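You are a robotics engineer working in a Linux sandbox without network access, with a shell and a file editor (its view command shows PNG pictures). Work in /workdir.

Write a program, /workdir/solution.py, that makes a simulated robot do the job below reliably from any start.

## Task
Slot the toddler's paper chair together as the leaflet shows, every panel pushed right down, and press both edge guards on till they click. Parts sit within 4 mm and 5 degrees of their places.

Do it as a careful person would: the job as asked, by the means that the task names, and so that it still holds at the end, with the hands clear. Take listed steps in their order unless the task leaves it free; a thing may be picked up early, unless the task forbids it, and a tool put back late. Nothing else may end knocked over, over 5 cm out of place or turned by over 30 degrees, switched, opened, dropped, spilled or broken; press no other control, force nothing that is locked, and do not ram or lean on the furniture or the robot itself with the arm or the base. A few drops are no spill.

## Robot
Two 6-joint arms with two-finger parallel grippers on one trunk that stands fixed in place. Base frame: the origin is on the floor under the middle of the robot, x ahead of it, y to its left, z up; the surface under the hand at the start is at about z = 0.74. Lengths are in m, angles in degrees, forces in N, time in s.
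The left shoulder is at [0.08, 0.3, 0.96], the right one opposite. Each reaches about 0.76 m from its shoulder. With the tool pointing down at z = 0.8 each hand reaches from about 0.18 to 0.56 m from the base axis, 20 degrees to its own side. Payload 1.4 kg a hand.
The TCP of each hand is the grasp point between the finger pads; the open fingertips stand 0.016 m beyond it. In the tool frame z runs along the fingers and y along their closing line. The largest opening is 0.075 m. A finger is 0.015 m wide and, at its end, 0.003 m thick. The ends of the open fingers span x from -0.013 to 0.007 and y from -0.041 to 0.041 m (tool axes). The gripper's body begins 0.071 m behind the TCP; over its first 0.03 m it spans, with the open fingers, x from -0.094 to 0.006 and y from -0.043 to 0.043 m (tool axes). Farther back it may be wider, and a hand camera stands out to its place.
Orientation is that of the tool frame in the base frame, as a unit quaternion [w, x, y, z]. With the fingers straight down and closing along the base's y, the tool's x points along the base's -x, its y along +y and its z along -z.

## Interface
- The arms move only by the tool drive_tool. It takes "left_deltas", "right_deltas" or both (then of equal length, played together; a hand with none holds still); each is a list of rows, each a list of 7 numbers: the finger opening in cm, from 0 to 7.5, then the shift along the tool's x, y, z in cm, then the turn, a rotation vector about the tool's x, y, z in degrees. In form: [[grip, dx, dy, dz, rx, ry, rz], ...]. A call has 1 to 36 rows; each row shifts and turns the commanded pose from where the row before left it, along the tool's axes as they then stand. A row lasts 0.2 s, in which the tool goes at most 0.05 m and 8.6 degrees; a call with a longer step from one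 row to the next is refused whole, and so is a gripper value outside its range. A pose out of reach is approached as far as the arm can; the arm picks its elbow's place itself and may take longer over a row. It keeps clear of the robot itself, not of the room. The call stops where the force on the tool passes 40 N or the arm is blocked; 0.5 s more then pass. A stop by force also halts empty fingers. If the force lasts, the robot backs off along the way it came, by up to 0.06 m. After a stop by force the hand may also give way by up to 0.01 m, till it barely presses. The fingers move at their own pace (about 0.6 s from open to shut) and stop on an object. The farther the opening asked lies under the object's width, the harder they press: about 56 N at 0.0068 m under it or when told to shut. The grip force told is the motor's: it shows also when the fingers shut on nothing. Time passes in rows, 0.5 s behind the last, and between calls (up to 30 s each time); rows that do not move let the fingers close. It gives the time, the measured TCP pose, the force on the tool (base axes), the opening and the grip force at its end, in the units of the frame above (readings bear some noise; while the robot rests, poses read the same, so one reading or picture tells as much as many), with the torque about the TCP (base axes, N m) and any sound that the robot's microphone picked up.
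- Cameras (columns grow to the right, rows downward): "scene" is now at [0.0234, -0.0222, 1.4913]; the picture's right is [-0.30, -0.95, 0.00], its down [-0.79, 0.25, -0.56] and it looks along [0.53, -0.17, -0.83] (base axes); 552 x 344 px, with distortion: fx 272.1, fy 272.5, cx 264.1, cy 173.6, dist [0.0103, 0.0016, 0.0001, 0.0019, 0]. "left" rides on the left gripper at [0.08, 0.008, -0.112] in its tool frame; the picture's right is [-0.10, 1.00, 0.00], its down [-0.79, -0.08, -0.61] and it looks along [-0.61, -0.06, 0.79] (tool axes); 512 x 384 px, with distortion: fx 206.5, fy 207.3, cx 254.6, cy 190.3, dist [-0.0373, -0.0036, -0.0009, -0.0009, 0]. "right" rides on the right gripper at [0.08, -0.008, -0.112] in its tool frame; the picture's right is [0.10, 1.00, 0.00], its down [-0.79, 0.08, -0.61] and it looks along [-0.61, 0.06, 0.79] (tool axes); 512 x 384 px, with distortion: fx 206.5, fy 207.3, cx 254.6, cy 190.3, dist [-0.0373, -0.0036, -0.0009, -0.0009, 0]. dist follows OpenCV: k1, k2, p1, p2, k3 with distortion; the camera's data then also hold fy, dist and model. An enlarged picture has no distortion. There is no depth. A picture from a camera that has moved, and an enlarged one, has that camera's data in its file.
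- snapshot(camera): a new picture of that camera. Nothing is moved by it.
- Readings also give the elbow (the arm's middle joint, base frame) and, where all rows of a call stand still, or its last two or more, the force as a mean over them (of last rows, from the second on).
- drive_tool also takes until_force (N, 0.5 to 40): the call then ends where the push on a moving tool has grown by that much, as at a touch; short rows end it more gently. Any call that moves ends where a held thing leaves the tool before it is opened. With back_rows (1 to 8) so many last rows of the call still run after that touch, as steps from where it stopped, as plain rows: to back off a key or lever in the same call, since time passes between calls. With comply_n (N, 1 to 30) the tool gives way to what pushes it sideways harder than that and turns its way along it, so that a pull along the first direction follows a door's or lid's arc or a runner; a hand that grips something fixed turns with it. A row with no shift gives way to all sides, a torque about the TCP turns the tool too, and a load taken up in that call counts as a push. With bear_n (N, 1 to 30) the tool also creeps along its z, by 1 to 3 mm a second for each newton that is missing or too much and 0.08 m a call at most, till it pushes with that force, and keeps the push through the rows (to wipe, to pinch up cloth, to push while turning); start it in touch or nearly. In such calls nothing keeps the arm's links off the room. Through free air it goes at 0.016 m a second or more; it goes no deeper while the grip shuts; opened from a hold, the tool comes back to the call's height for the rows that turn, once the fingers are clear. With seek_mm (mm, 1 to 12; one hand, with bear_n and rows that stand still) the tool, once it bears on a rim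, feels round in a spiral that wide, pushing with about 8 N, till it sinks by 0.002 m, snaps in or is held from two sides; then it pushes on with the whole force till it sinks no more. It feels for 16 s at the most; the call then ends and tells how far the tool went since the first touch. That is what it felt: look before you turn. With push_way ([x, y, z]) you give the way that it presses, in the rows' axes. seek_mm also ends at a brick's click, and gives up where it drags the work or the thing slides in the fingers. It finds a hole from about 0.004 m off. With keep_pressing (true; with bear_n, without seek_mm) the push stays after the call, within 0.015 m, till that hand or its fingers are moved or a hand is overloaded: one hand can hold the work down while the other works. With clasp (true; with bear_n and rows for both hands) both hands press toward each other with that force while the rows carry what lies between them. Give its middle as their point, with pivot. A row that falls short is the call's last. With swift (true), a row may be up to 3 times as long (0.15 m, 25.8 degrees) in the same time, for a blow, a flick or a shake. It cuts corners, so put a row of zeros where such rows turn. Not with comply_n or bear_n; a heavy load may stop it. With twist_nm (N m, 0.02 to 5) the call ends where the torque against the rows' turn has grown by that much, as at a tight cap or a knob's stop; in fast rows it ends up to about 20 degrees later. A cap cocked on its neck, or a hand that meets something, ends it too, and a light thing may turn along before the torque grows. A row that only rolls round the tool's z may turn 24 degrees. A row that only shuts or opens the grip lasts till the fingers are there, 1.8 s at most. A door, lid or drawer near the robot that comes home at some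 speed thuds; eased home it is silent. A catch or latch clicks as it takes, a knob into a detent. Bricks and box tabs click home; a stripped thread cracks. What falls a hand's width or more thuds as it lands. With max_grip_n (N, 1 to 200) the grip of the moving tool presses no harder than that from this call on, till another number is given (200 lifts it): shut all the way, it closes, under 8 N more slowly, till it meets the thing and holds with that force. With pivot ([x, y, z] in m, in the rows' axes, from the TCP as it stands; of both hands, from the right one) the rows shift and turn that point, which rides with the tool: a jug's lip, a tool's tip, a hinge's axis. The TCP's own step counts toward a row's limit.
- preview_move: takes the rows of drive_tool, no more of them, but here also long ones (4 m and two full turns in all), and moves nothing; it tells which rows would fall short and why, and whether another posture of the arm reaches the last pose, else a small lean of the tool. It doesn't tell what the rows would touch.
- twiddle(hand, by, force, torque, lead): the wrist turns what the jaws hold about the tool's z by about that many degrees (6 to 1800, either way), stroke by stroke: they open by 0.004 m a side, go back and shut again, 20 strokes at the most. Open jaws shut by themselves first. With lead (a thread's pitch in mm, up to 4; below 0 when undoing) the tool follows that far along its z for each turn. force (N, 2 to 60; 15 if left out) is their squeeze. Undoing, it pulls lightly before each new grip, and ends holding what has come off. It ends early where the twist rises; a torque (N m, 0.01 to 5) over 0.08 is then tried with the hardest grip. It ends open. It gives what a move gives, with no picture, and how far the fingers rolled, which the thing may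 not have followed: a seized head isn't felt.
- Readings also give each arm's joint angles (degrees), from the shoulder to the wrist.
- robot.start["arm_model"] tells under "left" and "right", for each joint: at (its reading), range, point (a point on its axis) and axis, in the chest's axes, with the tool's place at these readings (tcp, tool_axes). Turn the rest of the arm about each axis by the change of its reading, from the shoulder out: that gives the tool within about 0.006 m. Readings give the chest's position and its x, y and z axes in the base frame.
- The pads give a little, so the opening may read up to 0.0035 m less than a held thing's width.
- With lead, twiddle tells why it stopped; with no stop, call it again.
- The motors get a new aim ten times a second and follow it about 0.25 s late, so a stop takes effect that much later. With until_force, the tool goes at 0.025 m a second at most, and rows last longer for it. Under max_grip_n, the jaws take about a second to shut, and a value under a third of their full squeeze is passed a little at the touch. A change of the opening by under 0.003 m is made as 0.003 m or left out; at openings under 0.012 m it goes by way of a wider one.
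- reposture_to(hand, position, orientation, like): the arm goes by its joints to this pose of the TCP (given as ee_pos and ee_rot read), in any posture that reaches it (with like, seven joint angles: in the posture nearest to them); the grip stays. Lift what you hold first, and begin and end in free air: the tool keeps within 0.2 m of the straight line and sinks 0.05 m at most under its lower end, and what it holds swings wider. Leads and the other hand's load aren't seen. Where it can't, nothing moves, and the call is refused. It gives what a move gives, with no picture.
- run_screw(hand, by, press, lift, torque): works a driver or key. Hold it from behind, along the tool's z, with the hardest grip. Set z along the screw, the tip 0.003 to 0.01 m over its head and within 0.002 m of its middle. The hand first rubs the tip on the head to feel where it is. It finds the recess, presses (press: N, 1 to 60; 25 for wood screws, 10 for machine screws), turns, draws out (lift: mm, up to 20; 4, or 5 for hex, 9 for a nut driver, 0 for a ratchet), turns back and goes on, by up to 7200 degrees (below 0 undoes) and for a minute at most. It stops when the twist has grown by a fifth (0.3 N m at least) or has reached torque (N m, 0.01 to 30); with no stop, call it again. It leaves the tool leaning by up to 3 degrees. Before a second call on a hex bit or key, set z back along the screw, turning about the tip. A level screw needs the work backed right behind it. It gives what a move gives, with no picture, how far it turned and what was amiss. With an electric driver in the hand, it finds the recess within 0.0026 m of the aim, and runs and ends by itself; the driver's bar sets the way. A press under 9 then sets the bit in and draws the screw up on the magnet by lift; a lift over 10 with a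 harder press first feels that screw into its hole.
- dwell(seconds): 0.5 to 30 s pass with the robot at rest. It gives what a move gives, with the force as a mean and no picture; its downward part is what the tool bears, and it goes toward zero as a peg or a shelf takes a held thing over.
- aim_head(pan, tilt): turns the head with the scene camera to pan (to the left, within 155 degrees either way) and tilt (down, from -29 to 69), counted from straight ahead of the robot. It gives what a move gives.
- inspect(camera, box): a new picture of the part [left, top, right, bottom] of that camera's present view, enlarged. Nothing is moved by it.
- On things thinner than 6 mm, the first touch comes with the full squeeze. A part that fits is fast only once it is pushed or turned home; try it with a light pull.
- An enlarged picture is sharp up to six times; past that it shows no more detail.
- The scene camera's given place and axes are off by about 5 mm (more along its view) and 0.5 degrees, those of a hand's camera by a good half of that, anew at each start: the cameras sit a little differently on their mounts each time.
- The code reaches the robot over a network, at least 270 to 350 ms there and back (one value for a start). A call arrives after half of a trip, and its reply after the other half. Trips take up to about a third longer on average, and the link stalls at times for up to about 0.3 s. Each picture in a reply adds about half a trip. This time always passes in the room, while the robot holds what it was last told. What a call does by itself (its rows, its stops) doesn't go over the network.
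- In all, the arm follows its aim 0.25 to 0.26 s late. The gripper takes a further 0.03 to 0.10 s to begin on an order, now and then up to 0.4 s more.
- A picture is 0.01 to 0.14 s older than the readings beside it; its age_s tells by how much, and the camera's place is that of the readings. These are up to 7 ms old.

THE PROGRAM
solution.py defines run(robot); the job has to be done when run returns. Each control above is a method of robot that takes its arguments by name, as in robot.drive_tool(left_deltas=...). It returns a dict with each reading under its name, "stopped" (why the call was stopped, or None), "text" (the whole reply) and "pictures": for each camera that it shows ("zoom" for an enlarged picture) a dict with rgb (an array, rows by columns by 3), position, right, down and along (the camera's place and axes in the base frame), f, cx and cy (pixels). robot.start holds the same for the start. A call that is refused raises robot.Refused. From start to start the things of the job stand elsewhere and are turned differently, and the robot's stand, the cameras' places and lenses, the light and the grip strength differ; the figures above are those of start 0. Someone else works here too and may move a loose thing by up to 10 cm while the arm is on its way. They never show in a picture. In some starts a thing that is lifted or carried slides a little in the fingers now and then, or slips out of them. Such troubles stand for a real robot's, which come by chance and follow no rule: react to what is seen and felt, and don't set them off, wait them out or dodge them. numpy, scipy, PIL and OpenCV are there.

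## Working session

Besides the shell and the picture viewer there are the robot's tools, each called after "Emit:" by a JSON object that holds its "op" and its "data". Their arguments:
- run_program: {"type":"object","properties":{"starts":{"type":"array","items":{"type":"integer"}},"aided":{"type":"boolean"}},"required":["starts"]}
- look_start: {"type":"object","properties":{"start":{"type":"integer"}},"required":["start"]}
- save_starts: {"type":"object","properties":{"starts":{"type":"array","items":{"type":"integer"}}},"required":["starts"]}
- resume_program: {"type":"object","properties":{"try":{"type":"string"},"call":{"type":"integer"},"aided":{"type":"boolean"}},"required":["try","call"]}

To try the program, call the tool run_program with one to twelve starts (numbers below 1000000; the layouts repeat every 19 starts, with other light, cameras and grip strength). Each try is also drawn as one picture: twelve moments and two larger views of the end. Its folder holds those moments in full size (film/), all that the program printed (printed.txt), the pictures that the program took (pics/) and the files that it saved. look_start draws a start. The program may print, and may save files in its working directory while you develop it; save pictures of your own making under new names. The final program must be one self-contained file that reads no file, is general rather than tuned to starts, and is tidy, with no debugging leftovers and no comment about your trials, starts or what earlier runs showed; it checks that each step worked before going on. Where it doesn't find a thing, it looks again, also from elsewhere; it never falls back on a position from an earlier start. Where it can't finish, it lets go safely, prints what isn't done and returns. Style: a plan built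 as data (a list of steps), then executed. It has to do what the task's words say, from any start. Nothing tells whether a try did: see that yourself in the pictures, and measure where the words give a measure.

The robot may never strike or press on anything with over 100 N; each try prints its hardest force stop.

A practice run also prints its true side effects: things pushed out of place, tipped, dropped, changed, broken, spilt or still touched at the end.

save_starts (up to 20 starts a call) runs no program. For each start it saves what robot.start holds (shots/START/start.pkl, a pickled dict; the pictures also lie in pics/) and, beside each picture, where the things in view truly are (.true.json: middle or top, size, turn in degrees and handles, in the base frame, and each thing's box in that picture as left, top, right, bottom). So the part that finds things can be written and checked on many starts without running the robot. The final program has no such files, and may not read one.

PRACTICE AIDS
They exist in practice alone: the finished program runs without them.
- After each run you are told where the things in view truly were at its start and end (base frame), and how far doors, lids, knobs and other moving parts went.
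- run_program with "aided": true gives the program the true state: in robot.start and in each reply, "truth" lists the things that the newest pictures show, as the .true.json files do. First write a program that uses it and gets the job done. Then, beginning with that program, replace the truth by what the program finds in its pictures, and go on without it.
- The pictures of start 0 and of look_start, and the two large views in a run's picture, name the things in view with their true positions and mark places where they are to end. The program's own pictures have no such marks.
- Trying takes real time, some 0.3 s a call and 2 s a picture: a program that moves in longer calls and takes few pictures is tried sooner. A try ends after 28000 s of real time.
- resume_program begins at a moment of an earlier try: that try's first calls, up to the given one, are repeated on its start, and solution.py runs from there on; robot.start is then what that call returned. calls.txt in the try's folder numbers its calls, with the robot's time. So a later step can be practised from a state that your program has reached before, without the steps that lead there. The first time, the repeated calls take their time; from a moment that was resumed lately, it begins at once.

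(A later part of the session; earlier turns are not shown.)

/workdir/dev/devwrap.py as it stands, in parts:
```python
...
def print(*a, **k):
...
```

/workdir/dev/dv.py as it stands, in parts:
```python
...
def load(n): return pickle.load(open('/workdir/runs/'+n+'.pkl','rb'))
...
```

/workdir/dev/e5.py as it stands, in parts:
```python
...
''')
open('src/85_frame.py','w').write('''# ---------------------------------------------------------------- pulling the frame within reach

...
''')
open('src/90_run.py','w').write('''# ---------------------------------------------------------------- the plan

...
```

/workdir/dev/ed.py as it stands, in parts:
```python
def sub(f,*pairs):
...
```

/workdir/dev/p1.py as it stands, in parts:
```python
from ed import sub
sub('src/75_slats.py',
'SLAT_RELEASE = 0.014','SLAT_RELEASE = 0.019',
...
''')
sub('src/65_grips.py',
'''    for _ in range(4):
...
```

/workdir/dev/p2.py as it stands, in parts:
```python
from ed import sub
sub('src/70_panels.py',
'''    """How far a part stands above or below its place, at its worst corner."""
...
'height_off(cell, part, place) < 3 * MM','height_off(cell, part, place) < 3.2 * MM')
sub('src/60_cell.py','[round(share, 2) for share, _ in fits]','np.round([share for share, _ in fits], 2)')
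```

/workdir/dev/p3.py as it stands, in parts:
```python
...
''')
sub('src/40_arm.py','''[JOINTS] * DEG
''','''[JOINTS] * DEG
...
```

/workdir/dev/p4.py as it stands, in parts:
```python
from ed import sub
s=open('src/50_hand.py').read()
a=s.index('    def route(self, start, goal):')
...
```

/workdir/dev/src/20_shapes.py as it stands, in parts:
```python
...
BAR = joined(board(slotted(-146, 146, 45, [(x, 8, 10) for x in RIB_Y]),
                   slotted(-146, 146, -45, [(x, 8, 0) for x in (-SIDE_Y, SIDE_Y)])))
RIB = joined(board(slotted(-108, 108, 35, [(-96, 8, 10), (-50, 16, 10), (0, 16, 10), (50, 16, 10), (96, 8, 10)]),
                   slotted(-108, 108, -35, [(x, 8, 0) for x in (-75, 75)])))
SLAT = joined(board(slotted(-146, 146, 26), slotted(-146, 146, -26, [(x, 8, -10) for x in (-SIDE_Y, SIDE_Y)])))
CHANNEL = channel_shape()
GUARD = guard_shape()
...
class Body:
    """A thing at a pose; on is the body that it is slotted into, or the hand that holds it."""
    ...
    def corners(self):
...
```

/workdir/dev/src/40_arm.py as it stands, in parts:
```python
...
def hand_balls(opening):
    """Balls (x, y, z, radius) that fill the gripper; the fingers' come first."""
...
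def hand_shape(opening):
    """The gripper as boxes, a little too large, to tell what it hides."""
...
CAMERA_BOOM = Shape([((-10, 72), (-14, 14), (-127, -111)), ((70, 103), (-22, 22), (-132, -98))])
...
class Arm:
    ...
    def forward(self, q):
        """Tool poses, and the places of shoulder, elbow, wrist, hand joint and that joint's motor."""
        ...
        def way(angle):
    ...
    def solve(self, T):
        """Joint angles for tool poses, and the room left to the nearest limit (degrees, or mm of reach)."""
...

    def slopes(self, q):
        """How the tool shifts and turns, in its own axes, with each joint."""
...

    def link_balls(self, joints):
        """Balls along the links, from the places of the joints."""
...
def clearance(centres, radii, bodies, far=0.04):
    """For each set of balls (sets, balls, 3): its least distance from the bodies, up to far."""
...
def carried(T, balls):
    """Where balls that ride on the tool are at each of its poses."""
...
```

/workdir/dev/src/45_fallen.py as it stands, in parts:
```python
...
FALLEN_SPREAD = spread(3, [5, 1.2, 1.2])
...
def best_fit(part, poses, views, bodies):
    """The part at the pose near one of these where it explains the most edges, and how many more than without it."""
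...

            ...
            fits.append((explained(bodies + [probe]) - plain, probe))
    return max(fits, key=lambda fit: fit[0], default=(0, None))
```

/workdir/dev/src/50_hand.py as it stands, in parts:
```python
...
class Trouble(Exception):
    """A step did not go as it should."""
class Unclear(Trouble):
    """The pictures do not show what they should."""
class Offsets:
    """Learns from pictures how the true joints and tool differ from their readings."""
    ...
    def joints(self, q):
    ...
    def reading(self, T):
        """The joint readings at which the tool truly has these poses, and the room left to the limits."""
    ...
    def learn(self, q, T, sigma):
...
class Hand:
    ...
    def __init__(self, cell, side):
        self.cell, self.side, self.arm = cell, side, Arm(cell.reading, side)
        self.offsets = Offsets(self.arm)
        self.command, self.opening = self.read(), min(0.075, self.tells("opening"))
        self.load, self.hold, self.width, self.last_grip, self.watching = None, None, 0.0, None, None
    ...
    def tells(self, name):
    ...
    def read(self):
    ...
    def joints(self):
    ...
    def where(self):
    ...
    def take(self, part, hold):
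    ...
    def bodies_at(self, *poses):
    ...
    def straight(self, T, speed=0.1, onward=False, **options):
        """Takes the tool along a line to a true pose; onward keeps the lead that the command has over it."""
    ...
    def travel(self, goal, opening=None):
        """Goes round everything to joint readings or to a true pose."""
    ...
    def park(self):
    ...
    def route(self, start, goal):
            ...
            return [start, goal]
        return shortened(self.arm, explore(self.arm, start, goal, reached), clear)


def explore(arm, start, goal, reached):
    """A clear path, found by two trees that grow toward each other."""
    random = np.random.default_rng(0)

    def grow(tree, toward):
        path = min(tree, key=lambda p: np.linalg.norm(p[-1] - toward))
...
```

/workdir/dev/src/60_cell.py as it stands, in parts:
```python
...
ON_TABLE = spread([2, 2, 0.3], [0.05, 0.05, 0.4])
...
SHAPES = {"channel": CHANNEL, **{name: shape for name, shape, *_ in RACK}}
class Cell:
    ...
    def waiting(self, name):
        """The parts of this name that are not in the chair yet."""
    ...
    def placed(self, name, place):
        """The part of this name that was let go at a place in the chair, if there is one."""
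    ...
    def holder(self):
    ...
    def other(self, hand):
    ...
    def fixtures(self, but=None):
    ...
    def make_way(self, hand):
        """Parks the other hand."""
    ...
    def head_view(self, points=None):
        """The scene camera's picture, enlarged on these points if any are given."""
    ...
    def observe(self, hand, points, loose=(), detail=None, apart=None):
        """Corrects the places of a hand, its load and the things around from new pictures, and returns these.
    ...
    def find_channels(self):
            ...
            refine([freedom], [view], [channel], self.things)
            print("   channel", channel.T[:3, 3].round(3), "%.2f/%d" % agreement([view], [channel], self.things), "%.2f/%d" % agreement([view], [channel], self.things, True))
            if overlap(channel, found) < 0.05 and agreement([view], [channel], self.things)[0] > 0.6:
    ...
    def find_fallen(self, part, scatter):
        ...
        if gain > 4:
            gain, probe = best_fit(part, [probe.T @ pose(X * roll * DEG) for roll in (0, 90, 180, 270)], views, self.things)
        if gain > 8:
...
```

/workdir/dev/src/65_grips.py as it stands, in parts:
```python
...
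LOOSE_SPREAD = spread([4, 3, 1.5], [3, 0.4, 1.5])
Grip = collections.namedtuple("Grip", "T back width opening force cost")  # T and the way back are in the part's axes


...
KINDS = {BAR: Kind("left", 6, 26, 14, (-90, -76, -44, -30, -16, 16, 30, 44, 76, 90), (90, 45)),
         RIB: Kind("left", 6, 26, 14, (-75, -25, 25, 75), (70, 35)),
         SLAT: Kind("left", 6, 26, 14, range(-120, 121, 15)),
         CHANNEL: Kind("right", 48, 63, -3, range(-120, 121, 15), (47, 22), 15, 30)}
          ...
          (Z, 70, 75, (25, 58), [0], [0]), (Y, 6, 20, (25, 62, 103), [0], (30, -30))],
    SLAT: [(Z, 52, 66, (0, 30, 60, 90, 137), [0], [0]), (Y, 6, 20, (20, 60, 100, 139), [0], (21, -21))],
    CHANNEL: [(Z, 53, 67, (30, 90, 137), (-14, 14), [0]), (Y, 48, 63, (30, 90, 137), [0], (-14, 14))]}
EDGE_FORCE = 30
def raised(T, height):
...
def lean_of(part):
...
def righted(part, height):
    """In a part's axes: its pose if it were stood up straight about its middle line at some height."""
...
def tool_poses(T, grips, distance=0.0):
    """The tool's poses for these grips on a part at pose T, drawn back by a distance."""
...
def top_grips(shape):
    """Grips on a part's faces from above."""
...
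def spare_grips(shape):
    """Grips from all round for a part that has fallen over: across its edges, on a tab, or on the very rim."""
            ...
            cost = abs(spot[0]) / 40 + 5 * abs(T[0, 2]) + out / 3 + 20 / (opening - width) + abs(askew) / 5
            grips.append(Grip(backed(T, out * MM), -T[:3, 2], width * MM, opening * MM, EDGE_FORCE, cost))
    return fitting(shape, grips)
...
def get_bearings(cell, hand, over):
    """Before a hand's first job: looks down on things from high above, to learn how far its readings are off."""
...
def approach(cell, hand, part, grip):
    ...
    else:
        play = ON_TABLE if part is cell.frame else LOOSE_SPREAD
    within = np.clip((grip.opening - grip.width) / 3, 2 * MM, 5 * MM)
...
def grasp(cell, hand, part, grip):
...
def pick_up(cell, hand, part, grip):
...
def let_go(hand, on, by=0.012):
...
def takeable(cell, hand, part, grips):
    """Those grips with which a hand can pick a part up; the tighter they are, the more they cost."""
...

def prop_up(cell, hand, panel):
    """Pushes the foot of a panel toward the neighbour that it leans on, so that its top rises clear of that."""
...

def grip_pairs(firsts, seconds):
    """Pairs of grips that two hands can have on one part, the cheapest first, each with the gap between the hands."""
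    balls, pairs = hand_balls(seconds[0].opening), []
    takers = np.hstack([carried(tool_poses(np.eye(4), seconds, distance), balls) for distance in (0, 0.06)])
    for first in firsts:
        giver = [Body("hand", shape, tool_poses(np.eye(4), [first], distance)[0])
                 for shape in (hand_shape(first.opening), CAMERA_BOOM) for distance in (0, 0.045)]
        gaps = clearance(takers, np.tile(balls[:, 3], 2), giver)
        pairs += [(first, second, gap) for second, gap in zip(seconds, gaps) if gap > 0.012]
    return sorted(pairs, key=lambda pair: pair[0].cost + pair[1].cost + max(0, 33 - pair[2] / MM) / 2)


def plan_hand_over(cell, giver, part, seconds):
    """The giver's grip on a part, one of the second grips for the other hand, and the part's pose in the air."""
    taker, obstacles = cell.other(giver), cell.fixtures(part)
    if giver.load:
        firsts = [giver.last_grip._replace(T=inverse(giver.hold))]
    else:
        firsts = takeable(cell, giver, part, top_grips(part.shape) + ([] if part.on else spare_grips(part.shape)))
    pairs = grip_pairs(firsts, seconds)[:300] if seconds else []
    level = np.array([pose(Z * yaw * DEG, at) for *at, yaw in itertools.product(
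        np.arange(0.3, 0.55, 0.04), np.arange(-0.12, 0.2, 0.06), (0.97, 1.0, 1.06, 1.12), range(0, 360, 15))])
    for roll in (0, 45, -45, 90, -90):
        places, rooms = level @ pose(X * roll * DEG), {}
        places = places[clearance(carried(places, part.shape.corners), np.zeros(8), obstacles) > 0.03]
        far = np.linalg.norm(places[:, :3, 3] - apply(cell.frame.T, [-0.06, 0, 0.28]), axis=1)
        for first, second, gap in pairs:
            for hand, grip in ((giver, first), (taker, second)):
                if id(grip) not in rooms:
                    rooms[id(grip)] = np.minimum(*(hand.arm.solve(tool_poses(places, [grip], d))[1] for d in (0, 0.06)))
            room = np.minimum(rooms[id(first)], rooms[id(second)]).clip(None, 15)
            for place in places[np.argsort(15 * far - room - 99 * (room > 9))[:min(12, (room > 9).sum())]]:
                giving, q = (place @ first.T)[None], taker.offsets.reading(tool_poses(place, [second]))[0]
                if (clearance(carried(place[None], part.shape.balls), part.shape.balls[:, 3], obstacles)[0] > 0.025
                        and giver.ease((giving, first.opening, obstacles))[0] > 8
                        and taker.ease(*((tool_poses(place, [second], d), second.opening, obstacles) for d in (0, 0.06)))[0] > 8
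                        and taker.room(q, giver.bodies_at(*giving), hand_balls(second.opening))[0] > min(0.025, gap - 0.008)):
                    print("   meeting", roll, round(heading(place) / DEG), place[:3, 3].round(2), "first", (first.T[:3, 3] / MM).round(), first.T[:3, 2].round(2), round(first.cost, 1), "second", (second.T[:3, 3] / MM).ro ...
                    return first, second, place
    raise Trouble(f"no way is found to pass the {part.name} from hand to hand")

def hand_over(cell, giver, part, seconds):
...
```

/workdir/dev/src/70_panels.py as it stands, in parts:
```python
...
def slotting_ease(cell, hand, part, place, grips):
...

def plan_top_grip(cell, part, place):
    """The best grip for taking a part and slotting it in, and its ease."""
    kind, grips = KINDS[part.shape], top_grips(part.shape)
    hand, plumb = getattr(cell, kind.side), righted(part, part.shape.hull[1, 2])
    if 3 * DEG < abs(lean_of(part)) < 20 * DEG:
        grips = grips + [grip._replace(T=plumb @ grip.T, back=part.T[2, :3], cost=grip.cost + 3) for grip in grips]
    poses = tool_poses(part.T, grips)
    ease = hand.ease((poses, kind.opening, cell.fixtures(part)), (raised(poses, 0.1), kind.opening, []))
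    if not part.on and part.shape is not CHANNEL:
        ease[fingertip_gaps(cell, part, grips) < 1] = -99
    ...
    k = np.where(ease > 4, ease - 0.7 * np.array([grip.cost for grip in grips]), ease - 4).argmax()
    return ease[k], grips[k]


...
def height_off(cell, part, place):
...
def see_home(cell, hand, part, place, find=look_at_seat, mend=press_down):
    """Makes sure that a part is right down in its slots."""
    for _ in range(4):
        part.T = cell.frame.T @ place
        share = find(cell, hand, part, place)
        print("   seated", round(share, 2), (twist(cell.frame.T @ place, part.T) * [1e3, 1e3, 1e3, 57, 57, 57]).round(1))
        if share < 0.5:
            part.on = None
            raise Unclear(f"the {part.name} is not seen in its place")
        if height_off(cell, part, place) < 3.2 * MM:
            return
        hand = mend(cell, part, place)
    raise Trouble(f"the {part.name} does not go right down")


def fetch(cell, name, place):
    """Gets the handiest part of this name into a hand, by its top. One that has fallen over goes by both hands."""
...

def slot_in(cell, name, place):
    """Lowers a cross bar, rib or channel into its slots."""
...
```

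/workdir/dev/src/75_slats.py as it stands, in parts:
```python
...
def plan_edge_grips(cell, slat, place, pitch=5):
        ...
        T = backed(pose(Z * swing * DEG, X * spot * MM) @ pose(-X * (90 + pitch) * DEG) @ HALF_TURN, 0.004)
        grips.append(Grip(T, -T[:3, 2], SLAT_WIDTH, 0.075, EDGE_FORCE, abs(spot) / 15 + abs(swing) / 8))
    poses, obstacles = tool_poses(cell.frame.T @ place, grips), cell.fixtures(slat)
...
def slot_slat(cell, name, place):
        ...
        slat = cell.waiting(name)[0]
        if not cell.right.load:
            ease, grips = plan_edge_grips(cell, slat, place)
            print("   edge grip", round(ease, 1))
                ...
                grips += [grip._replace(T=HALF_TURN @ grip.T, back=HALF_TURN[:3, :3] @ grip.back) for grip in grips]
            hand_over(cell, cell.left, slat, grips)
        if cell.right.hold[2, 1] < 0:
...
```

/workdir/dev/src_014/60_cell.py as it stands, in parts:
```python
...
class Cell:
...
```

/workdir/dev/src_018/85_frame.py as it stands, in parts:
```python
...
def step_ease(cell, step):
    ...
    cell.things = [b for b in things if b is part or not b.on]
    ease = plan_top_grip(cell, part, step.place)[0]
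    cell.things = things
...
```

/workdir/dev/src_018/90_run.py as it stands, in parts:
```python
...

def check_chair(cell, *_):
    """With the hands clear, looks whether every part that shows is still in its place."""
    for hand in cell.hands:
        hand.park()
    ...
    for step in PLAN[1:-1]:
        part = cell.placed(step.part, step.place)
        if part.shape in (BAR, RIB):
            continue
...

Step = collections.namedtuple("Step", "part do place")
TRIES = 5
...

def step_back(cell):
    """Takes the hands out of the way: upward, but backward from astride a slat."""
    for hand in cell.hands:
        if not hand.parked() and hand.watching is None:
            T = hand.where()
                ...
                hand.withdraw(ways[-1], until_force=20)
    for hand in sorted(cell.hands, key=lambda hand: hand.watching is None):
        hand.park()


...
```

```bash
cd /workdir/dev; cp -r src src_c12; cat > e1.py <<'EOF'
from ed import sub
# 1 roll variants
sub('src/45_fallen.py','''    return max(fits, key=lambda fit: fit[0], default=(0, None))
''','''    return max(fits, key=lambda fit: fit[0], default=(0, None))


def best_side_up(part, views, bodies):
    return best_fit(part, [part.T @ pose(X * roll * DEG) for roll in (0, 90, 180, 270)], views, bodies)
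''')
sub('src/60_cell.py','''best_fit(part, [probe.T @ pose(X * roll * DEG) for roll in (0, 90, 180, 270)], views, self.things)''','''best_side_up(probe, views, self.things)''',
'''            print("   channel", channel''','''            if 0.5 < agreement([view], [channel], self.things)[0] < 0.8:
                gain, fitted = best_side_up(channel, [view], self.things)
                channel = fitted if gain > 30 else channel
            print("   channel", channel''')
# 2,3 grips
sub('src/65_grips.py','''Grip = collections.namedtuple("Grip", "T back width opening force cost")  # T and the way back are in the part's axes
''','''# T and the way back are in the part's axes; with a final grip the part can be brought to its place
Grip = collections.namedtuple("Grip", "T back width opening force cost final", defaults=[False])
''',
'''    SLAT: [(Z, 52, 66, (0, 30, 60, 90, 137), [0], [0]), (Y, 6, 20, (20, 60, 100, 139), [0], (21, -21))],''',
'''    SLAT: [(Z, 52, 66, (0, 30, 60, 90, 137), [0], [0]), (X, 22, 26, [135], [0], [-18]),
           (Y, 6, 20, (20, 60, 100, 139), [0], (21, -21))],''',
'''width * MM, opening * MM, EDGE_FORCE, cost))''','''width * MM, opening * MM, EDGE_FORCE if width > 6 else 200, cost))''',
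'''play = ON_TABLE if part is cell.frame else LOOSE_SPREAD''','''play = ON_TABLE if part is cell.frame else LOOSE_SPREAD if part.T[2, 2] > 0.9 else FALLEN_SPREAD''')
s=open('src/65_grips.py').read()
s=s[:s.index('def grip_pairs')]+'''def grip_pairs(firsts, seconds):
    """Pairs of grips that two hands can have on one part, the cheapest first, each with the gap between the hands."""
    if not firsts or not seconds:
        return []
    firsts = sorted(firsts, key=lambda grip: grip.cost)
    balls, pairs = hand_balls(seconds[0].opening), []
    takers = np.hstack([carried(tool_poses(np.eye(4), seconds, distance), balls) for distance in (0, 0.06)])
    for k in np.unique(np.geomspace(1, len(firsts), 20000 // len(seconds)).astype(int)) - 1:
        giver = [Body("hand", shape, tool_poses(np.eye(4), [firsts[k]], distance)[0])
                 for shape in (hand_shape(firsts[k].opening), CAMERA_BOOM) for distance in (0, 0.045)]
        gaps = clearance(takers, np.tile(balls[:, 3], 2), giver)
        pairs += [(firsts[k], second, gap) for second, gap in zip(seconds, gaps) if gap > 0.012]
    return sorted(pairs, key=lambda pair: pair[0].cost + pair[1].cost + max(0, 33 - pair[2] / MM) / 2)


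def plan_meeting(cell, giver, part, pairs):
    """A pair of grips for the giver and the other hand, and a pose in the air at which both can hold a part so."""
    taker, obstacles = cell.other(giver), cell.fixtures(part)
    level = np.array([pose(Z * yaw * DEG, at) for *at, yaw in itertools.product(
        np.arange(0.3, 0.55, 0.04), np.arange(-0.12, 0.2, 0.06), (0.97, 1.0, 1.06, 1.12), range(0, 360, 15))])
    for roll in (0, 45, -45, 90, -90):
        places, rooms = level @ pose(X * roll * DEG), {}
        places = places[clearance(carried(places, part.shape.corners), np.zeros(8), obstacles) > 0.03]
        far = np.linalg.norm(places[:, :3, 3] - apply(cell.frame.T, [-0.06, 0, 0.28]), axis=1)
        for first, second, gap in pairs[:200] + pairs[200::len(pairs) // 200 + 1]:
            for hand, grip in ((giver, first), (taker, second)):
                if (hand, id(grip)) not in rooms:
                    rooms[hand, id(grip)] = np.minimum(*(hand.arm.solve(tool_poses(places, [grip], d))[1] for d in (0, 0.06)))
            room = np.minimum(rooms[giver, id(first)], rooms[taker, id(second)]).clip(None, 15)
            for place in places[np.argsort(15 * far - room - 99 * (room > 9))[:min(12, (room > 9).sum())]]:
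                giving, q = (place @ first.T)[None], taker.offsets.reading(tool_poses(place, [second]))[0]
                if (clearance(carried(place[None], part.shape.balls), part.shape.balls[:, 3], obstacles)[0] > 0.025
                        and giver.ease((giving, first.opening, obstacles))[0] > 8
                        and taker.ease(*((tool_poses(place, [second], d), second.opening, obstacles) for d in (0, 0.06)))[0] > 8
                        and taker.room(q, giver.bodies_at(*giving), hand_balls(second.opening))[0] > min(0.025, gap - 0.008)):
                    print("   meeting", giver.side, roll, round(heading(place) / DEG), place[:3, 3].round(2), "first", (first.T[:3, 3] / MM).round(), first.T[:3, 2].round(2), round(first.width / MM), round(first.cost, 1), "second", (second.T[:3, 3] / MM).round(), second.T[:3, 2].round(2), second.final, round(gap / MM))
                    return first, second, place
    return None


def plan_hand_over(cell, part, finals):
    """Giver, both grips and meeting place for passing a part on, to one of the other hand's final grips if that can be.

    Failing that, it goes to a grip from which it can be passed back.
    """
    if part.on in cell.hands:
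        firsts = {part.on: [part.on.last_grip._replace(T=inverse(part.on.hold))]}
    else:
        grips = top_grips(part.shape) + ([] if part.on else spare_grips(part.shape))
        firsts = {hand: takeable(cell, hand, part, grips) for hand in cell.hands}
    givers = sorted(filter(firsts.get, firsts), key=lambda hand: min(grip.cost for grip in firsts[hand]))
    for direct, giver in itertools.product((True, False), givers):
        seconds = finals[cell.other(giver)]
        if not direct:
            onward = grip_pairs(top_grips(part.shape), finals[giver][:10])
            seconds = list({id(first): first for first, _, gap in onward if gap > 0.025}.values())
        meeting = plan_meeting(cell, giver, part, grip_pairs(firsts[giver], seconds))
        if meeting:
            return giver, *meeting
    raise Trouble(f"no way is found to get hold of the {part.name}")


def pass_along(cell, part, finals):
    """Picks a part up and passes it between the hands till one of them has it by one of its final grips."""
    for hand in cell.hands:
        get_bearings(cell, hand, part.on if part.on is cell.stand and hand is cell.left else cell.frame)
    for _ in range(4):
        giver, first, second, meeting = plan_hand_over(cell, part, finals)
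        if not giver.load:
            cell.make_way(giver)
            pick_up(cell, giver, part, first)
            continue
        taker = cell.other(giver)
        cell.make_way(giver)
        giver.travel(meeting @ inverse(giver.hold))
        cell.observe(giver, part.corners())
        hold = grasp(cell, taker, part, second)
        let_go(giver, None, first.opening - first.width + MM)
        taker.take(part, hold)
        giver.straight(shift(part.T[:3, :3] @ first.back * 0.045) @ giver.where())
        if second.final:
            return
    raise Trouble(f"the {part.name} does not get into the right grip")
'''
a=s.index('def prop_up'); b=s.index('def grip_pairs')
open('prop_up.txt','w').write(s[a:b])
s=s[:a]+s[b:]
open('src/65_grips.py','w').write(s)
sub('src/70_panels.py','''def plan_top_grip(cell, part, place):
    """The best grip for taking a part and slotting it in, and its ease."""
    kind, grips = KINDS[part.shape], top_grips(part.shape)
    hand, plumb = getattr(cell, kind.side), righted(part, part.shape.hull[1, 2])
''','''def slotting_grips(cell, hand, part, place):
    """The grips by the top with which a hand gets a part into its place, the best first."""
    grips = top_grips(part.shape)
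    ease = slotting_ease(cell, hand, part, place, grips).max(0)
    return sorted((grip._replace(cost=grip.cost + 12 - e, final=True) for grip, e in zip(grips, ease) if e > 2),
                  key=lambda grip: grip.cost)


def plan_top_grip(cell, hand, part, place):
    """The best grip for taking a part and slotting it in, and its ease."""
    kind, grips, plumb = KINDS[part.shape], top_grips(part.shape), righted(part, part.shape.hull[1, 2])
''','''    return ease[k], grips[k]
''','''    return ease[k], grips[k]._replace(final=True)
''',
'''    for _ in range(4):
        part.T = cell.frame.T @ place
''','''    for attempt in range(4):
        hand = mend(cell, part, place) if attempt else hand
        part.T = cell.frame.T @ place
''','''            part.on = None
            raise Unclear(f"the {part.name} is not seen in its place")
''','''            break
''','''        hand = mend(cell, part, place)
    raise Trouble(f"the {part.name} does not go right down")
''','''    part.on = None
    raise Trouble(f"the {part.name} is not seen right down in its slots")
''')
s=open('src/70_panels.py').read()
a=s.index('def fetch'); b=s.index('def slot_in')
s=s[:a]+'''def take_by_top(cell, hand, parts, place):
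    """Picks up the handiest of these parts, if the hand can slot it in with the same grip."""
    (ease, grip), part = max(((plan_top_grip(cell, hand, part, place), part) for part in parts),
                             key=lambda option: min(option[0][0], 6) + 100 * option[1].T[1, 3])
    if ease >= (0 if part.on or part.shape is CHANNEL and abs(lean_of(part)) < 30 * DEG else 4):
        print("   grip", hand.side, round(ease), round(grip.T[0, 3] / MM), round(np.arcsin(grip.T[0, 2]) / DEG), round(np.arcsin(grip.T[1, 2]) / DEG))
        cell.make_way(hand)
        pick_up(cell, hand, part, grip)
    return part


def fetch(cell, name, place):
    """Gets a part of this name into a hand, by its top. One that has fallen over goes by both hands."""
    part = cell.holder() and cell.holder().load
    if not part:
        parts, hand = cell.waiting(name), getattr(cell, KINDS[SHAPES[name]].side)
        get_bearings(cell, hand, parts[0].on or parts[len(parts) // 2])
        part = take_by_top(cell, hand, parts, place)
        if not hand.load:
            get_bearings(cell, cell.other(hand), cell.frame)
            take_by_top(cell, cell.other(hand), [part], place)
    if not cell.holder() or not cell.holder().last_grip.final:
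        pass_along(cell, part, {hand: slotting_grips(cell, hand, part, place) for hand in cell.hands})
        cell.make_way(cell.holder())


'''+s[b:]
open('src/70_panels.py','w').write(s)
sub('src/85_frame.py','plan_top_grip(cell, part, step.place)','plan_top_grip(cell, getattr(cell, KINDS[part.shape].side), part, step.place)')
sub('src/75_slats.py','abs(spot) / 15 + abs(swing) / 8))','abs(spot) / 15 + abs(swing) / 8, True))',
'''        if not cell.right.load:
''','''        if not cell.right.load or not cell.right.last_grip.final:
''','hand_over(cell, cell.left, slat, grips)','pass_along(cell, slat, {cell.left: [], cell.right: grips})')
sub('src/90_run.py','''def check_chair(cell, *_):
    """With the hands clear, looks whether every part that shows is still in its place."""
''','''def still_there(cell, step):
    """Whether the scene camera shows the part of a step in its place; the seat hides bars and ribs."""
    part = cell.placed(step.part, step.place)
    if not part or part.shape in (BAR, RIB):
        return bool(part)
    probe, others = Body(part.name, part.shape, part.T), [body for body in cell.things if body is not part]
    share = match(Freedom([probe], probe.T, spread([1, 1, 2], 0.6)), [cell.head_view(part.corners())], [probe], others, (0.3, 1), 0.8)
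    print("   checked", step.part, round(share, 2), (twist(part.T, probe.T) * [1e3, 1e3, 1e3, 57, 57, 57]).round(1))
    if share < 0.45 and part.shape is GUARD:
        part.on = None
    return share > 0.45 and height_off(cell, probe, step.place) < 3.2 * MM


def check_chair(cell, *_):
    """With the hands clear, looks every part over, and sees to one that is not in its place any more."""
''')
s=open('src/90_run.py').read()
a=s.index('        part = cell.placed(step.part, step.place)\n        if part.shape in'); b=s.index('Step = collections')
s=s[:a]+'''        if not still_there(cell, step):
            step.do(cell, step.part, step.place)
            step_back(cell)


'''+s[b:]
open('src/90_run.py','w').write(s)
sub('src/90_run.py','''def step_back(cell):
    """Takes the hands out of the way: upward, but backward from astride a slat."""
    for hand in cell.hands:
''','''def shed(cell, hand):
    """Lowers and lets go a part that slipped and was caught again in some unknown way."""
    poses = np.array([raised(hand.where(), -depth) for depth in np.arange(0, 0.2, 0.01)])
    free = np.cumprod(hand.ease((poses, 0.075, cell.obstacles(hand))) > 10).sum()
    hand.straight(poses[max(0, free - 2)], until_force=8)
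    hand.grip(0.075)


def step_back(cell):
    """Takes the hands out of the way: upward, but backward from astride a slat."""
    for hand in cell.hands:
        if not hand.load and not hand.opening and hand.tells("opening") > 3 * MM and hand.grip(0) > 3 * MM:
            shed(cell, hand)
''')
EOF
python3 e1.py; cat dv.py | head -30; cat > t57.py <<'EOF'
"""end-to-end mock of recovery on landing poses: t57.py every layouts..."""
from t50 import *
import copy
tot=collections.Counter()
for n in map(int,sys.argv[2:]):
    for j,k,_c,p0 in cases(n,every=int(sys.argv[1])):
        i=_c.things.index(p0)
        cell=framed(n); upto(cell,k); p=cell.things[i]; p.T=p0.T; p.on=None
        if p.shape is CHANNEL: cell.things=[b for b in cell.things if b is p or b.shape is not CHANNEL or b.on or b.T[1,3]<p.T[1,3]-1 ]
        for h in cell.hands: h.offsets.learn(h.joints(),h.read(),spread(1,.2))
        f=io.StringIO(); t=time.time(); c0=cell.robot.clock; d=descr(cell,p)
        try:
            with contextlib.redirect_stdout(f): PLAN[k].do(cell,PLAN[k].part,PLAN[k].place)
            res='ok'
        except (Trouble,ValueError) as e: res=str(e)
        L=f.getvalue().split('\n'); how=' '.join(l.split()[0][0]+l.split()[1][0]+(l.split()[2] if 'meet' in l else '') for l in L if l.startswith(('   meeting','   grip')))
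        tot[res.replace(p.name,'X')]+=1
        print(n,j,p.name,d,'|',how,'|',res,'cpu %d sim %d'%(time.time()-t,cell.robot.clock-c0),flush=True)
print(dict(tot))
EOF
(timeout 550 python3 t57.py 4 0 1 > /tmp/a.txt 2>&1 &  timeout 550 python3 t57.py 4 2 3 > /tmp/b.txt 2>&1; wait); cat /tmp/a.txt /tmp/b.txt | cut -c1-200
```

```text
import glob,pickle,sys,time,json,os
import numpy as np,cv2
np.set_printoptions(precision=3,suppress=True,linewidth=170)
for f in sorted(glob.glob('/workdir/dev/src/[1-9]*.py')): exec(compile(open(f).read(),f,'exec'))
from mont import mont
def load(n): return pickle.load(open('/workdir/runs/'+n+'.pkl','rb'))
def camT(p): return pose(Rotation.from_matrix(np.array([p['right'],p['down'],p['along']]).T).as_matrix(),p['position'])
def draw(view,bodies,others=(),s=2,gain=1.3,reach=3):
    im=cv2.resize(np.clip(view.rgb[...,::-1]*gain,0,255).astype('u1'),None,fx=s,fy=s,interpolation=cv2.INTER_CUBIC)
    for b in bodies:
        i=seen_edges(view,b,[*bodies,*others])
        if not len(i): continue
        _,_,off,w=edge_offsets(view,b,i,reach)
        A=view.project(apply(b.T,(b.shape.middle-.6*b.shape.half)[i])); B=view.project(apply(b.T,(b.shape.middle+.6*b.shape.half)[i]))
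        for a,c,o,k in zip(A,B,off,w):
            cv2.line(im,tuple((((a+.5)*s-.5)*16).astype(int).tolist()),tuple((((c+.5)*s-.5)*16).astype(int).tolist()),(0,255,0) if abs(o)<1.1 and k>.25 else (0,0,255),1,cv2.LINE_AA,4)
    return im
def tpose(t,dyaw=0,z=None):
    c=list(t['centre']); c[2]=c[2] if z is None else z
    return pose([0,0,(t['yaw']+dyaw)*DEG],c)

exec(compile(open('/workdir/dev/devwrap.py').read(),'devwrap','exec'))
Cell.observe=_observe0
loads=_loads; tw=_tw
def obs(run,n):
    """cell, hand, views, (args, kwargs) as they were before that fit"""
    return _loads(open('/workdir/runs/%s/obs%03d.pkl'%(run,n),'rb').read())
def refit(run,n):
    cell,hand,views,(a,k)=obs(run,n); it=iter(views); cell.hand_view=cell.head_view=lambda *a,**k:next(it)
    T0=hand.where()
0 0 rear bar stand low level lean [0.37 0.11 0.8 ] p6 r-30 | ml0 ml45 | ok cpu 5 sim 59
0 4 rear bar table low level lean [0.45 0.05 0.78] p0 r18 | ml90 ml90 | the right arm finds no clear way cpu 11 sim 22
0 8 rear bar stand low level lean [0.51 0.08 0.78] p-8 r68 |  | no way is found to get hold of the rear bar cpu 2 sim 0
0 12 right rib table low level lean [0.35 0.08 0.76] p1 r118 | ml45 ml45 | ok cpu 7 sim 60
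0 16 right rib table low level flat [0.33 0.08 0.76] p7 r95 | ml45 ml45 | ok cpu 5 sim 56
0 20 channel table low level up [ 0.4  -0.32  0.77] p0 r0 | gr | ok cpu 2 sim 31
0 24 channel table low level down [ 0.37 -0.29  0.77] p0 r-180 | mr90 mr90 | ok cpu 10 sim 62
0 28 channel table mid pitched lean [ 0.33 -0.28  0.88] p22 r27 | gr | ok cpu 0 sim 31
0 32 green slat stand low level flat [0.55 0.16 0.78] p-11 r100 | ml0 ml0 | ok cpu 4 sim 60
0 36 green slat stand low pitched lean [0.43 0.09 0.87] p44 r-69 | ml0 ml0 | ok cpu 9 sim 58
1 0 front bar stand low level flat [0.53 0.17 0.78] p6 r-80 | ml0 ml0 | ok cpu 5 sim 61
1 4 front bar stand low pitched lean [0.59 0.11 0.79] p-12 r108 | ml0 ml0 | ok cpu 7 sim 58
1 8 front bar stand low level flat [0.51 0.13 0.77] p6 r-88 | ml0 ml0 | ok cpu 6 sim 59
1 12 middle rib stand low level flat [0.44 0.15 0.76] p6 r-93 | ml0 ml0 | the left arm finds no clear way cpu 11 sim 39
1 16 middle rib table low pitched lean [0.33 0.09 0.83] p-49 r-102 | ml0 ml0 | ok cpu 6 sim 59
1 20 channel table low level up [ 0.57 -0.41  0.77] p0 r0 | gr | ok cpu 3 sim 33
1 24 channel table low level up [ 0.42 -0.37  0.77] p0 r0 | gr | ok cpu 1 sim 32
1 28 channel table low level up [ 0.49 -0.42  0.77] p0 r0 | gr | ok cpu 2 sim 31
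1 32 yellow slat stand low level flat [0.45 0.2  0.77] p0 r90 | ml0 ml0 | ok cpu 6 sim 60
1 36 yellow slat stand low level flat [0.43 0.15 0.76] p6 r90 | ml0 ml0 | ok cpu 5 sim 59
{'ok': 17, 'the right arm finds no clear way': 1, 'no way is found to get hold of the X': 1, 'the left arm finds no clear way': 1}
2 0 rear bar stand low level lean [0.38 0.22 0.8 ] p0 r-28 | mr0 mr0 | ok cpu 7 sim 61
2 4 rear bar table mid level lean [0.38 0.18 0.9 ] p9 r-35 | gl | ok cpu 0 sim 33
2 8 rear bar stand low level lean [0.29 0.21 0.79] p-3 r-25 | ml0 ml0 mr0 | ok cpu 9 sim 80
2 12 left rib table low level flat [0.32 0.17 0.76] p8 r-89 | ml0 ml0 | the left arm finds no clear way cpu 12 sim 38
2 16 left rib table low level lean [0.38 0.15 0.76] p0 r112 | ml45 ml45 | ok cpu 4 sim 59
2 20 channel table low level up [ 0.39 -0.37  0.77] p0 r0 | gr | ok cpu 2 sim 32
2 24 channel table low level up [ 0.39 -0.28  0.77] p0 r0 | gr | ok cpu 1 sim 32
2 28 channel table low level flat [ 0.5  -0.3   0.76] p0 r-89 | mr0 mr0 | ok cpu 8 sim 57
2 32 red slat stand low level flat [0.44 0.28 0.77] p0 r90 | ml0 ml0 | ok cpu 6 sim 63
2 36 red slat stand low level flat [0.43 0.3  0.77] p0 r90 | ml0 ml0 | ok cpu 6 sim 63
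3 0 front bar table low level lean [0.35 0.27 0.76] p0 r115 | ml45 ml45 | ok cpu 6 sim 61
3 4 front bar stand low level lean [0.35 0.28 0.76] p4 r104 | ml0 ml0 | ok cpu 6 sim 61
3 8 front bar stand low level flat [0.28 0.32 0.76] p2 r101 |  | no way is found to get hold of the front bar cpu 2 sim 0
3 12 right rib table low level lean [0.31 0.26 0.76] p0 r-67 | ml0 ml0 | ok cpu 6 sim 63
3 16 right rib frame high level flat [0.33 0.06 0.9 ] p0 r89 | ml0 ml0 | ok cpu 12 sim 57
3 20 channel table low level up [ 0.38 -0.33  0.77] p0 r0 | gr | ok cpu 1 sim 32
3 24 channel table low level up [ 0.34 -0.21  0.77] p0 r0 | gr | ok cpu 2 sim 32
3 28 channel table low level up [ 0.51 -0.2   0.77] p0 r0 | gr | ok cpu 0 sim 31
3 32 green slat table low level lean [0.38 0.27 0.76] p3 r112 |  | no way is found to get hold of the green slat cpu 4 sim 0
3 36 green slat table low level lean [0.39 0.27 0.76] p6 r107 | ml45 ml45 | ok cpu 9 sim 62
{'ok': 17, 'the left arm finds no clear way': 1, 'no way is found to get hold of the X': 2}
```

```bash
cd /workdir/dev; cat > t58.py <<'EOF'
"""one recovery case verbosely: t58.py n:j ..."""
from t50 import *
import traceback
def case(n,j):
    k,i,a,e=pickle.load(open('/tmp/land_b_%d.pkl'%n,'rb'))[j]
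    cell=framed(n); upto(cell,k); p=cell.things[i]; p.T=e; p.on=None
    if p.shape is CHANNEL: cell.things=[b for b in cell.things if b is p or b.shape is not CHANNEL or b.on]
    for h in cell.hands: h.offsets.learn(h.joints(),h.read(),spread(1,.2))
    return cell,p,k
if __name__=='__main__':
  ex=dv.explore
  def spy(arm,start,goal,reached):
    try: return ex(arm,start,goal,reached)
    except Trouble:
        print('explore',(start/DEG).round(),(goal/DEG).round(),arm.forward([start,goal])[0][:,:3,3]); print((arm.span/DEG).round())
        h=getattr(cell,arm.side)
        for q in(start,goal): why(h,arm.forward(q)[0][0],h.opening,cell.obstacles(h))
        if h.load:
            for q in(start,goal):
                r=carried(arm.forward(q)[0]@h.hold,h.load.shape.balls); links,radii=arm.link_balls(arm.forward(q)[1])
                print('load',[(b.name,round(c*1e3)) for b in cell.obstacles(h) for c in clearance(r,h.load.shape.balls[:,3],[b]) if c<.03],'own',(np.linalg.norm(r[:,:,None]-links[:,None,:7],axis=3)-radii[:7]).min().round(3))
        raise
  dv.explore=spy
  for a in sys.argv[1:]:
    cell,p,k=case(*map(int,a.split(':'))); print('==',a,descr(cell,p))
    try: PLAN[k].do(cell,PLAN[k].part,PLAN[k].place)
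    except Trouble as e:
        print(e,[f.name for f in traceback.extract_tb(e.__traceback__)])
        if not p.on: print([len(takeable(cell,h,p,top_grips(p.shape)+spare_grips(p.shape))) for h in cell.hands])
EOF
python3 t58.py 0:4 1:12 2:12 0:8 3:8 3:32 2>&1 | cut -c1-220
```

```text
== 0:4 table low level lean [0.45 0.05 0.78] p0 r18
   meeting left 90 -105 [ 0.38 -0.06  1.12] first [-30.   4.  44.] [ 0.   -0.5  -0.87] 52 25.0 second [76.  0. 31.] [-0.42  0.   -0.91] False 35
   meeting left 90 -105 [ 0.38 -0.06  1.12] first [-30.   4.  44.] [ 0.   -0.5  -0.87] 52 25.0 second [76.  0. 31.] [-0.42  0.   -0.91] False 35
explore [-65.  10.  85.  70.  90.  -0.] [ 74. -55. 157. -11. 154.  90.] [[ 0.202 -0.604  1.015]
 [ 0.252 -0.104  1.12 ]]
[[-143.  -33.   24.  -83.   17. -113.]
 [ 167.  112.  169.   82.  172.  112.]]
q [-65.  10.  85.  70.  90.   0.] room [18.] own 41 (np.int64(36), np.int64(6)) []
q [ 74. -55. 157. -11. 154.  90.] room [16.] own 76 (np.int64(36), np.int64(6)) []
the right arm finds no clear way ['<module>', 'slot_in', 'fetch', 'pass_along', 'grasp', 'approach', 'travel', 'route', 'spy', 'explore']
== 1:12 stand low level flat [0.44 0.15 0.76] p6 r-93
   meeting left 0 -120 [ 0.34 -0.12  0.97] first [ 55. -13.   0.] [0.26 0.97 0.  ] 70 14.1 second [-25.   0.  21.] [-0.34  0.   -0.94] True 35
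   meeting left 0 -120 [ 0.34 -0.12  0.97] first [ 55. -13.   0.] [ 0.26  0.97 -0.  ] 70 14.1 second [-25.   0.  21.] [-0.34  0.   -0.94] True 35
explore [ 80.  30. 135. -74. 125. -90.] [-65.  10.  85.  70.  90.   0.] [[ 0.27  -0.129  0.97 ]
 [ 0.201  0.603  1.015]]
[[-143.  -33.   24.  -83.   17. -113.]
 [ 167.  112.  169.   82.  172.  112.]]
q [ 80.  30. 135. -74. 125. -90.] room [14.] own 58 (np.int64(36), np.int64(6)) []
q [-65.  10.  85.  70.  90.  -0.] room [18.] own 41 (np.int64(36), np.int64(6)) []
the left arm finds no clear way ['<module>', 'slot_in', 'fetch', 'make_way', 'park', 'travel', 'route', 'spy', 'explore']
== 2:12 table low level flat [0.32 0.17 0.76] p8 r-89
   meeting left 0 -120 [ 0.3  -0.12  0.97] first [ 58. -13.   0.] [0. 1. 0.] 70 12.8 second [-25.   0.  21.] [-0.34  0.   -0.94] True 32
   meeting left 0 -120 [ 0.3  -0.12  0.97] first [ 58. -13.   0.] [-0.  1.  0.] 70 12.8 second [-25.   0.  21.] [-0.34  0.   -0.94] True 32
explore [ 91.  36. 122. -68. 151. -90.] [-65.  10.  85.  70.  90.   0.] [[ 0.221 -0.141  0.97 ]
 [ 0.201  0.603  1.015]]
[[-143.  -33.   24.  -83.   17. -113.]
 [ 167.  112.  169.   82.  172.  112.]]
q [ 91.  36. 122. -68. 151. -90.] room [19.] own 61 (np.int64(36), np.int64(6)) [('trunk', 'l', -3)]
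q [-65.  10.  85.  70.  90.   0.] room [18.] own 41 (np.int64(36), np.int64(6)) []
the left arm finds no clear way ['<module>', 'slot_in', 'fetch', 'make_way', 'park', 'travel', 'route', 'spy', 'explore']
== 0:8 stand low level lean [0.51 0.08 0.78] p-8 r68
no way is found to get hold of the rear bar ['<module>', 'slot_in', 'fetch', 'pass_along', 'plan_hand_over']
[0, 0]
== 3:8 stand low level flat [0.28 0.32 0.76] p2 r101
no way is found to get hold of the front bar ['<module>', 'slot_in', 'fetch', 'pass_along', 'plan_hand_over']
[0, 0]
== 3:32 table low level lean [0.38 0.27 0.76] p3 r112
   edge grip 11.3
no way is found to get hold of the green slat ['<module>', 'slot_slat', 'pass_along', 'plan_hand_over']
[42, 0]
```

```bash
cd /workdir/dev; cat > t59.py <<'EOF'
"""normal slat meetings"""
from t50 import *
for n in map(int,sys.argv[1:]):
  for k in (10,11,12):
    cell=framed(n); upto(cell,k); p=cell.named(PLAN[k].part)
    e,g=plan_edge_grips(cell,p,PLAN[k].place); t=time.time()
    with contextlib.redirect_stdout(io.StringIO()): giver,a,b,place=plan_hand_over(cell,p,{cell.left:[],cell.right:g})
    print(n,k,place[:3,3].round(2),round(heading(place)/DEG),round(a.T[0,3]*1e3),[(h.arm.solve(place@x.T)[0][0]/DEG).round().astype(int).tolist() for h,x in((cell.left,a),(cell.right,b))],round(time.time()-t,1))
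EOF
python3 t59.py 0 1 3 7 9 15 16
```

```text
0 10 [0.34 0.   1.  ] -15 -75 [[60, 0, 100, 54, 114, 40], [24, 11, 143, -56, 39, 84]] 0.7
0 11 [0.3 0.  1. ] -15 -75 [[67, -3, 103, 57, 117, 47], [28, 4, 151, -58, 43, 85]] 0.7
0 12 [0.3 0.  1. ] -15 -75 [[67, -3, 103, 57, 117, 47], [28, 4, 151, -58, 43, 85]] 0.7
1 10 [ 0.38 -0.06  0.97] -30 -90 [[54, 15, 88, 54, 100, 22], [15, 15, 150, -68, 45, 85]] 0.5
1 11 [0.34 0.06 1.  ] -30 -90 [[46, -11, 108, 59, 97, 14], [39, 11, 144, -60, 69, 88]] 0.5
1 12 [0.34 0.06 1.  ] -30 -90 [[46, -11, 108, 59, 97, 14], [39, 11, 144, -60, 69, 88]] 0.5
3 10 [0.3  0.06 0.97] -15 -90 [[59, -12, 115, 58, 107, 42], [38, 18, 146, -67, 53, 86]] 0.7
3 11 [0.34 0.06 1.  ] -75 -45 [[31, 0, 99, 59, 70, -40], [61, 7, 149, -58, 136, 95]] 0.8
3 12 [0.34 0.06 0.97] -75 -90 [[26, -4, 108, 59, 72, -46], [65, 18, 145, -65, 140, 96]] 0.7
7 10 [0.38 0.   1.  ] -30 -90 [[48, 5, 93, 58, 98, 16], [26, 11, 144, -59, 56, 87]] 0.6
7 11 [0.34 0.06 1.  ] -30 -90 [[46, -11, 108, 59, 97, 14], [39, 11, 144, -60, 69, 88]] 0.7
7 12 [0.34 0.06 1.  ] -30 -90 [[46, -11, 108, 59, 97, 14], [39, 11, 144, -60, 69, 88]] 0.7
9 10 [ 0.38 -0.06  0.97] -30 -90 [[54, 15, 88, 54, 100, 22], [15, 15, 150, -68, 45, 85]] 0.6
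9 11 [0.34 0.06 1.  ] -30 -90 [[46, -11, 108, 59, 97, 14], [39, 11, 144, -60, 69, 88]] 0.6
9 12 [0.34 0.06 1.  ] -30 -90 [[46, -11, 108, 59, 97, 14], [39, 11, 144, -60, 69, 88]] 0.5
15 10 [ 0.38 -0.06  0.97] -30 -90 [[54, 15, 88, 54, 100, 22], [15, 15, 150, -68, 45, 85]] 0.6
15 11 [0.34 0.06 0.97] -75 -90 [[26, -4, 108, 59, 72, -46], [65, 18, 145, -65, 140, 96]] 0.7
15 12 [0.34 0.06 0.97] -75 -90 [[26, -4, 108, 59, 72, -46], [65, 18, 145, -65, 140, 96]] 0.7
16 10 [0.38 0.12 1.  ] -30 -90 [[29, -12, 109, 58, 90, -1], [43, 23, 127, -55, 73, 88]] 0.5
16 11 [0.34 0.12 0.97] -45 -90 [[26, -19, 121, 54, 82, -17], [55, 22, 139, -66, 100, 91]] 0.5
16 12 [0.34 0.12 0.97] -45 -90 [[26, -19, 121, 54, 82, -17], [55, 22, 139, -66, 100, 91]] 0.4
```

```bash
cd /workdir/dev; cat > e2.py <<'EOF'
from ed import sub
sub('src/65_grips.py','''                    rooms[hand, id(grip)] = np.minimum(*(hand.arm.solve(tool_poses(places, [grip], d))[1] for d in (0, 0.06)))
''','''                    rooms[hand, id(grip)] = np.minimum(*(hand.arm.comfort(tool_poses(places, [grip], d)) for d in (0, 0.06)))
''','finals[giver][:10])','(finals[giver] or seconds)[:10])')
sub('src/40_arm.py','''    def slopes(self, q):''','''    def comfort(self, T):
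        """The room left to the limits, and to postures that reach far across the trunk or lean far back."""
        q, room = self.solve(T)
        return np.min([room, 80 - q[:, 0] / DEG, 45 + q[:, 1] / DEG], axis=0)

    def slopes(self, q):''')
sub('src/50_hand.py','''    """A clear path, found by two trees that grow toward each other."""
    random = np.random.default_rng(0)

''','''    """A clear path, found by two trees that grow toward each other."""
''','''def explore(arm, start, goal, reached):''','''def explore(arm, start, goal, reached, random):''','explore(self.arm, start, goal, reached)','explore(self.arm, start, goal, reached, self.random)',
'''        self.offsets = Offsets(self.arm)
''','''        self.offsets, self.random = Offsets(self.arm), np.random.default_rng(0)
''')
sub('src/90_run.py','''    for hand in sorted(cell.hands, key=lambda hand: hand.watching is None):
        hand.park()
''','''    first, second = sorted(cell.hands, key=lambda hand: hand.watching is None)
    with contextlib.suppress(Trouble):
        first.park()
    second.park()
    first.park()
''')
sub('t58.py','def spy(arm,start,goal,reached):','def spy(arm,start,goal,reached,r):','ex(arm,start,goal,reached)','ex(arm,start,goal,reached,r)')
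EOF
python3 e2.py; python3 t58.py 0:4 1:12 2:12 3:32 2>&1 | cut -c1-200 | grep -v "lowered\|seated"; (timeout 500 python3 t57.py 3 4 5 6 > /tmp/a.txt 2>&1 &  timeout 500 python3 t57.py 3 7 8 9 > /tmp/b.txt 2>&1; wait); cat /tmp/a.txt /tmp/b.txt | grep -v "| ok" | cut -c1-200
```

```text
== 0:4 table low level lean [0.45 0.05 0.78] p0 r18
   meeting left 90 -120 [ 0.46 -0.06  1.12] first [-30.   4.  44.] [ 0.   -0.5  -0.87] 52 25.0 second [76.  0. 31.] [-0.42  0.   -0.91] False 35
   meeting left 90 -120 [ 0.46 -0.06  1.12] first [-30.   4.  44.] [ 0.   -0.5  -0.87] 52 25.0 second [76.  0. 31.] [-0.42  0.   -0.91] False 35
   meeting right 45 -90 [ 0.42 -0.12  1.06] first [76. -0. 31.] [-0.42 -0.   -0.91] 6 2.9 second [-44.   0.  31.] [ 0.57  0.   -0.82] True 27
== 1:12 stand low level flat [0.44 0.15 0.76] p6 r-93
   meeting left 0 -150 [ 0.38 -0.06  1.  ] first [-61. -13.   0.] [0.26 0.97 0.  ] 70 15.4 second [25.  0. 21.] [-0.71  0.   -0.71] True 34
   meeting left 0 -150 [ 0.38 -0.06  1.  ] first [-61. -13.  -0.] [0.26 0.97 0.  ] 70 15.4 second [25.  0. 21.] [-0.71  0.   -0.71] True 34
== 2:12 table low level flat [0.32 0.17 0.76] p8 r-89
   meeting left 0 -165 [0.38 0.18 0.97] first [-25. -11.  35.] [ 0.    0.87 -0.5 ] 34 6.6 second [75.  0. 21.] [-0.77  0.   -0.64] True 40
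   meeting left 0 -165 [0.38 0.18 0.97] first [-25. -11.  35.] [-0.    0.87 -0.5 ] 34 6.6 second [75.  0. 21.] [-0.77  0.   -0.64] True 40
== 3:32 table low level lean [0.38 0.27 0.76] p3 r112
   edge grip 11.3
   meeting left 90 0 [0.3  0.06 1.06] first [ 20.   2. -28.] [ 0.   -0.34  0.94] 6 8.3 second [-30.   0.  12.] [ 0.  0. -1.] False 38
   meeting left 90 15 [0.34 0.   1.06] first [ 20.   2. -28.] [ 0.   -0.01  1.  ] 6 8.3 second [-30.   0.  12.] [ 0.34 -0.   -0.94] False 35
   meeting right 0 105 [0.3  0.   0.97] first [-30.   0.  12.] [ 0.34  0.   -0.94] 6 1.6 second [75.  0. 12.] [-0.82  0.   -0.57] False 33
   meeting left 0 165 [0.34 0.06 1.  ] first [75. -0. 12.] [-0.82  0.   -0.57] 6 4.1 second [0. 4. 0.] [-0.   -1.   -0.09] True 40
   watch left [-11. 215. 109.] [-16.   1.  98.  41.  36. -63.] 1.0 20
   over notches [-0.  0. 19.  0.  0.  0.]
   drawn [-15.9  -1.9  -4. ] 5
5 9 front bar table low pitched lean [0.32 0.21 0.86] p46 r69 | gl | the left arm cannot reach there cpu 0 sim 0
6 0 rear bar table low level lean [0.45 0.18 0.76] p0 r107 |  | no way is found to get hold of the rear bar cpu 2 sim 0
{'ok': 40, 'the left arm cannot reach there': 1, 'no way is found to get hold of the X': 1}
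8 9 rear bar table low level lean [0.34 0.21 0.76] p0 r-71 |  | no way is found to get hold of the rear bar cpu 2 sim 0
9 3 front bar table low pitched lean [0.34 0.06 0.86] p43 r52 | gl | the left arm cannot reach there cpu 0 sim 0
{'ok': 40, 'no way is found to get hold of the X': 1, 'the left arm cannot reach there': 1}
```

```bash
cd /workdir/dev; cat > e3.py <<'EOF'
from ed import sub
sub('src/70_panels.py','''    ease = hand.ease((poses, kind.opening, cell.fixtures(part)), (raised(poses, 0.1), kind.opening, []))
''','''    ease = hand.ease((poses, kind.opening, cell.fixtures(part)), (raised(poses, 0.1), kind.opening, []),
                     (tool_poses(part.T, grips, 0.065), kind.opening, []))
''')
EOF
python3 e3.py; (timeout 570 python3 t50.py 1 0 1 2 3 4 5 6 > /tmp/a.txt 2>&1 &  timeout 570 python3 t50.py 1 7 8 9 10 11 12 13 > /tmp/b.txt 2>&1; wait); cat /tmp/a.txt /tmp/b.txt | cut -c1-250
```

```text
(no output)
```

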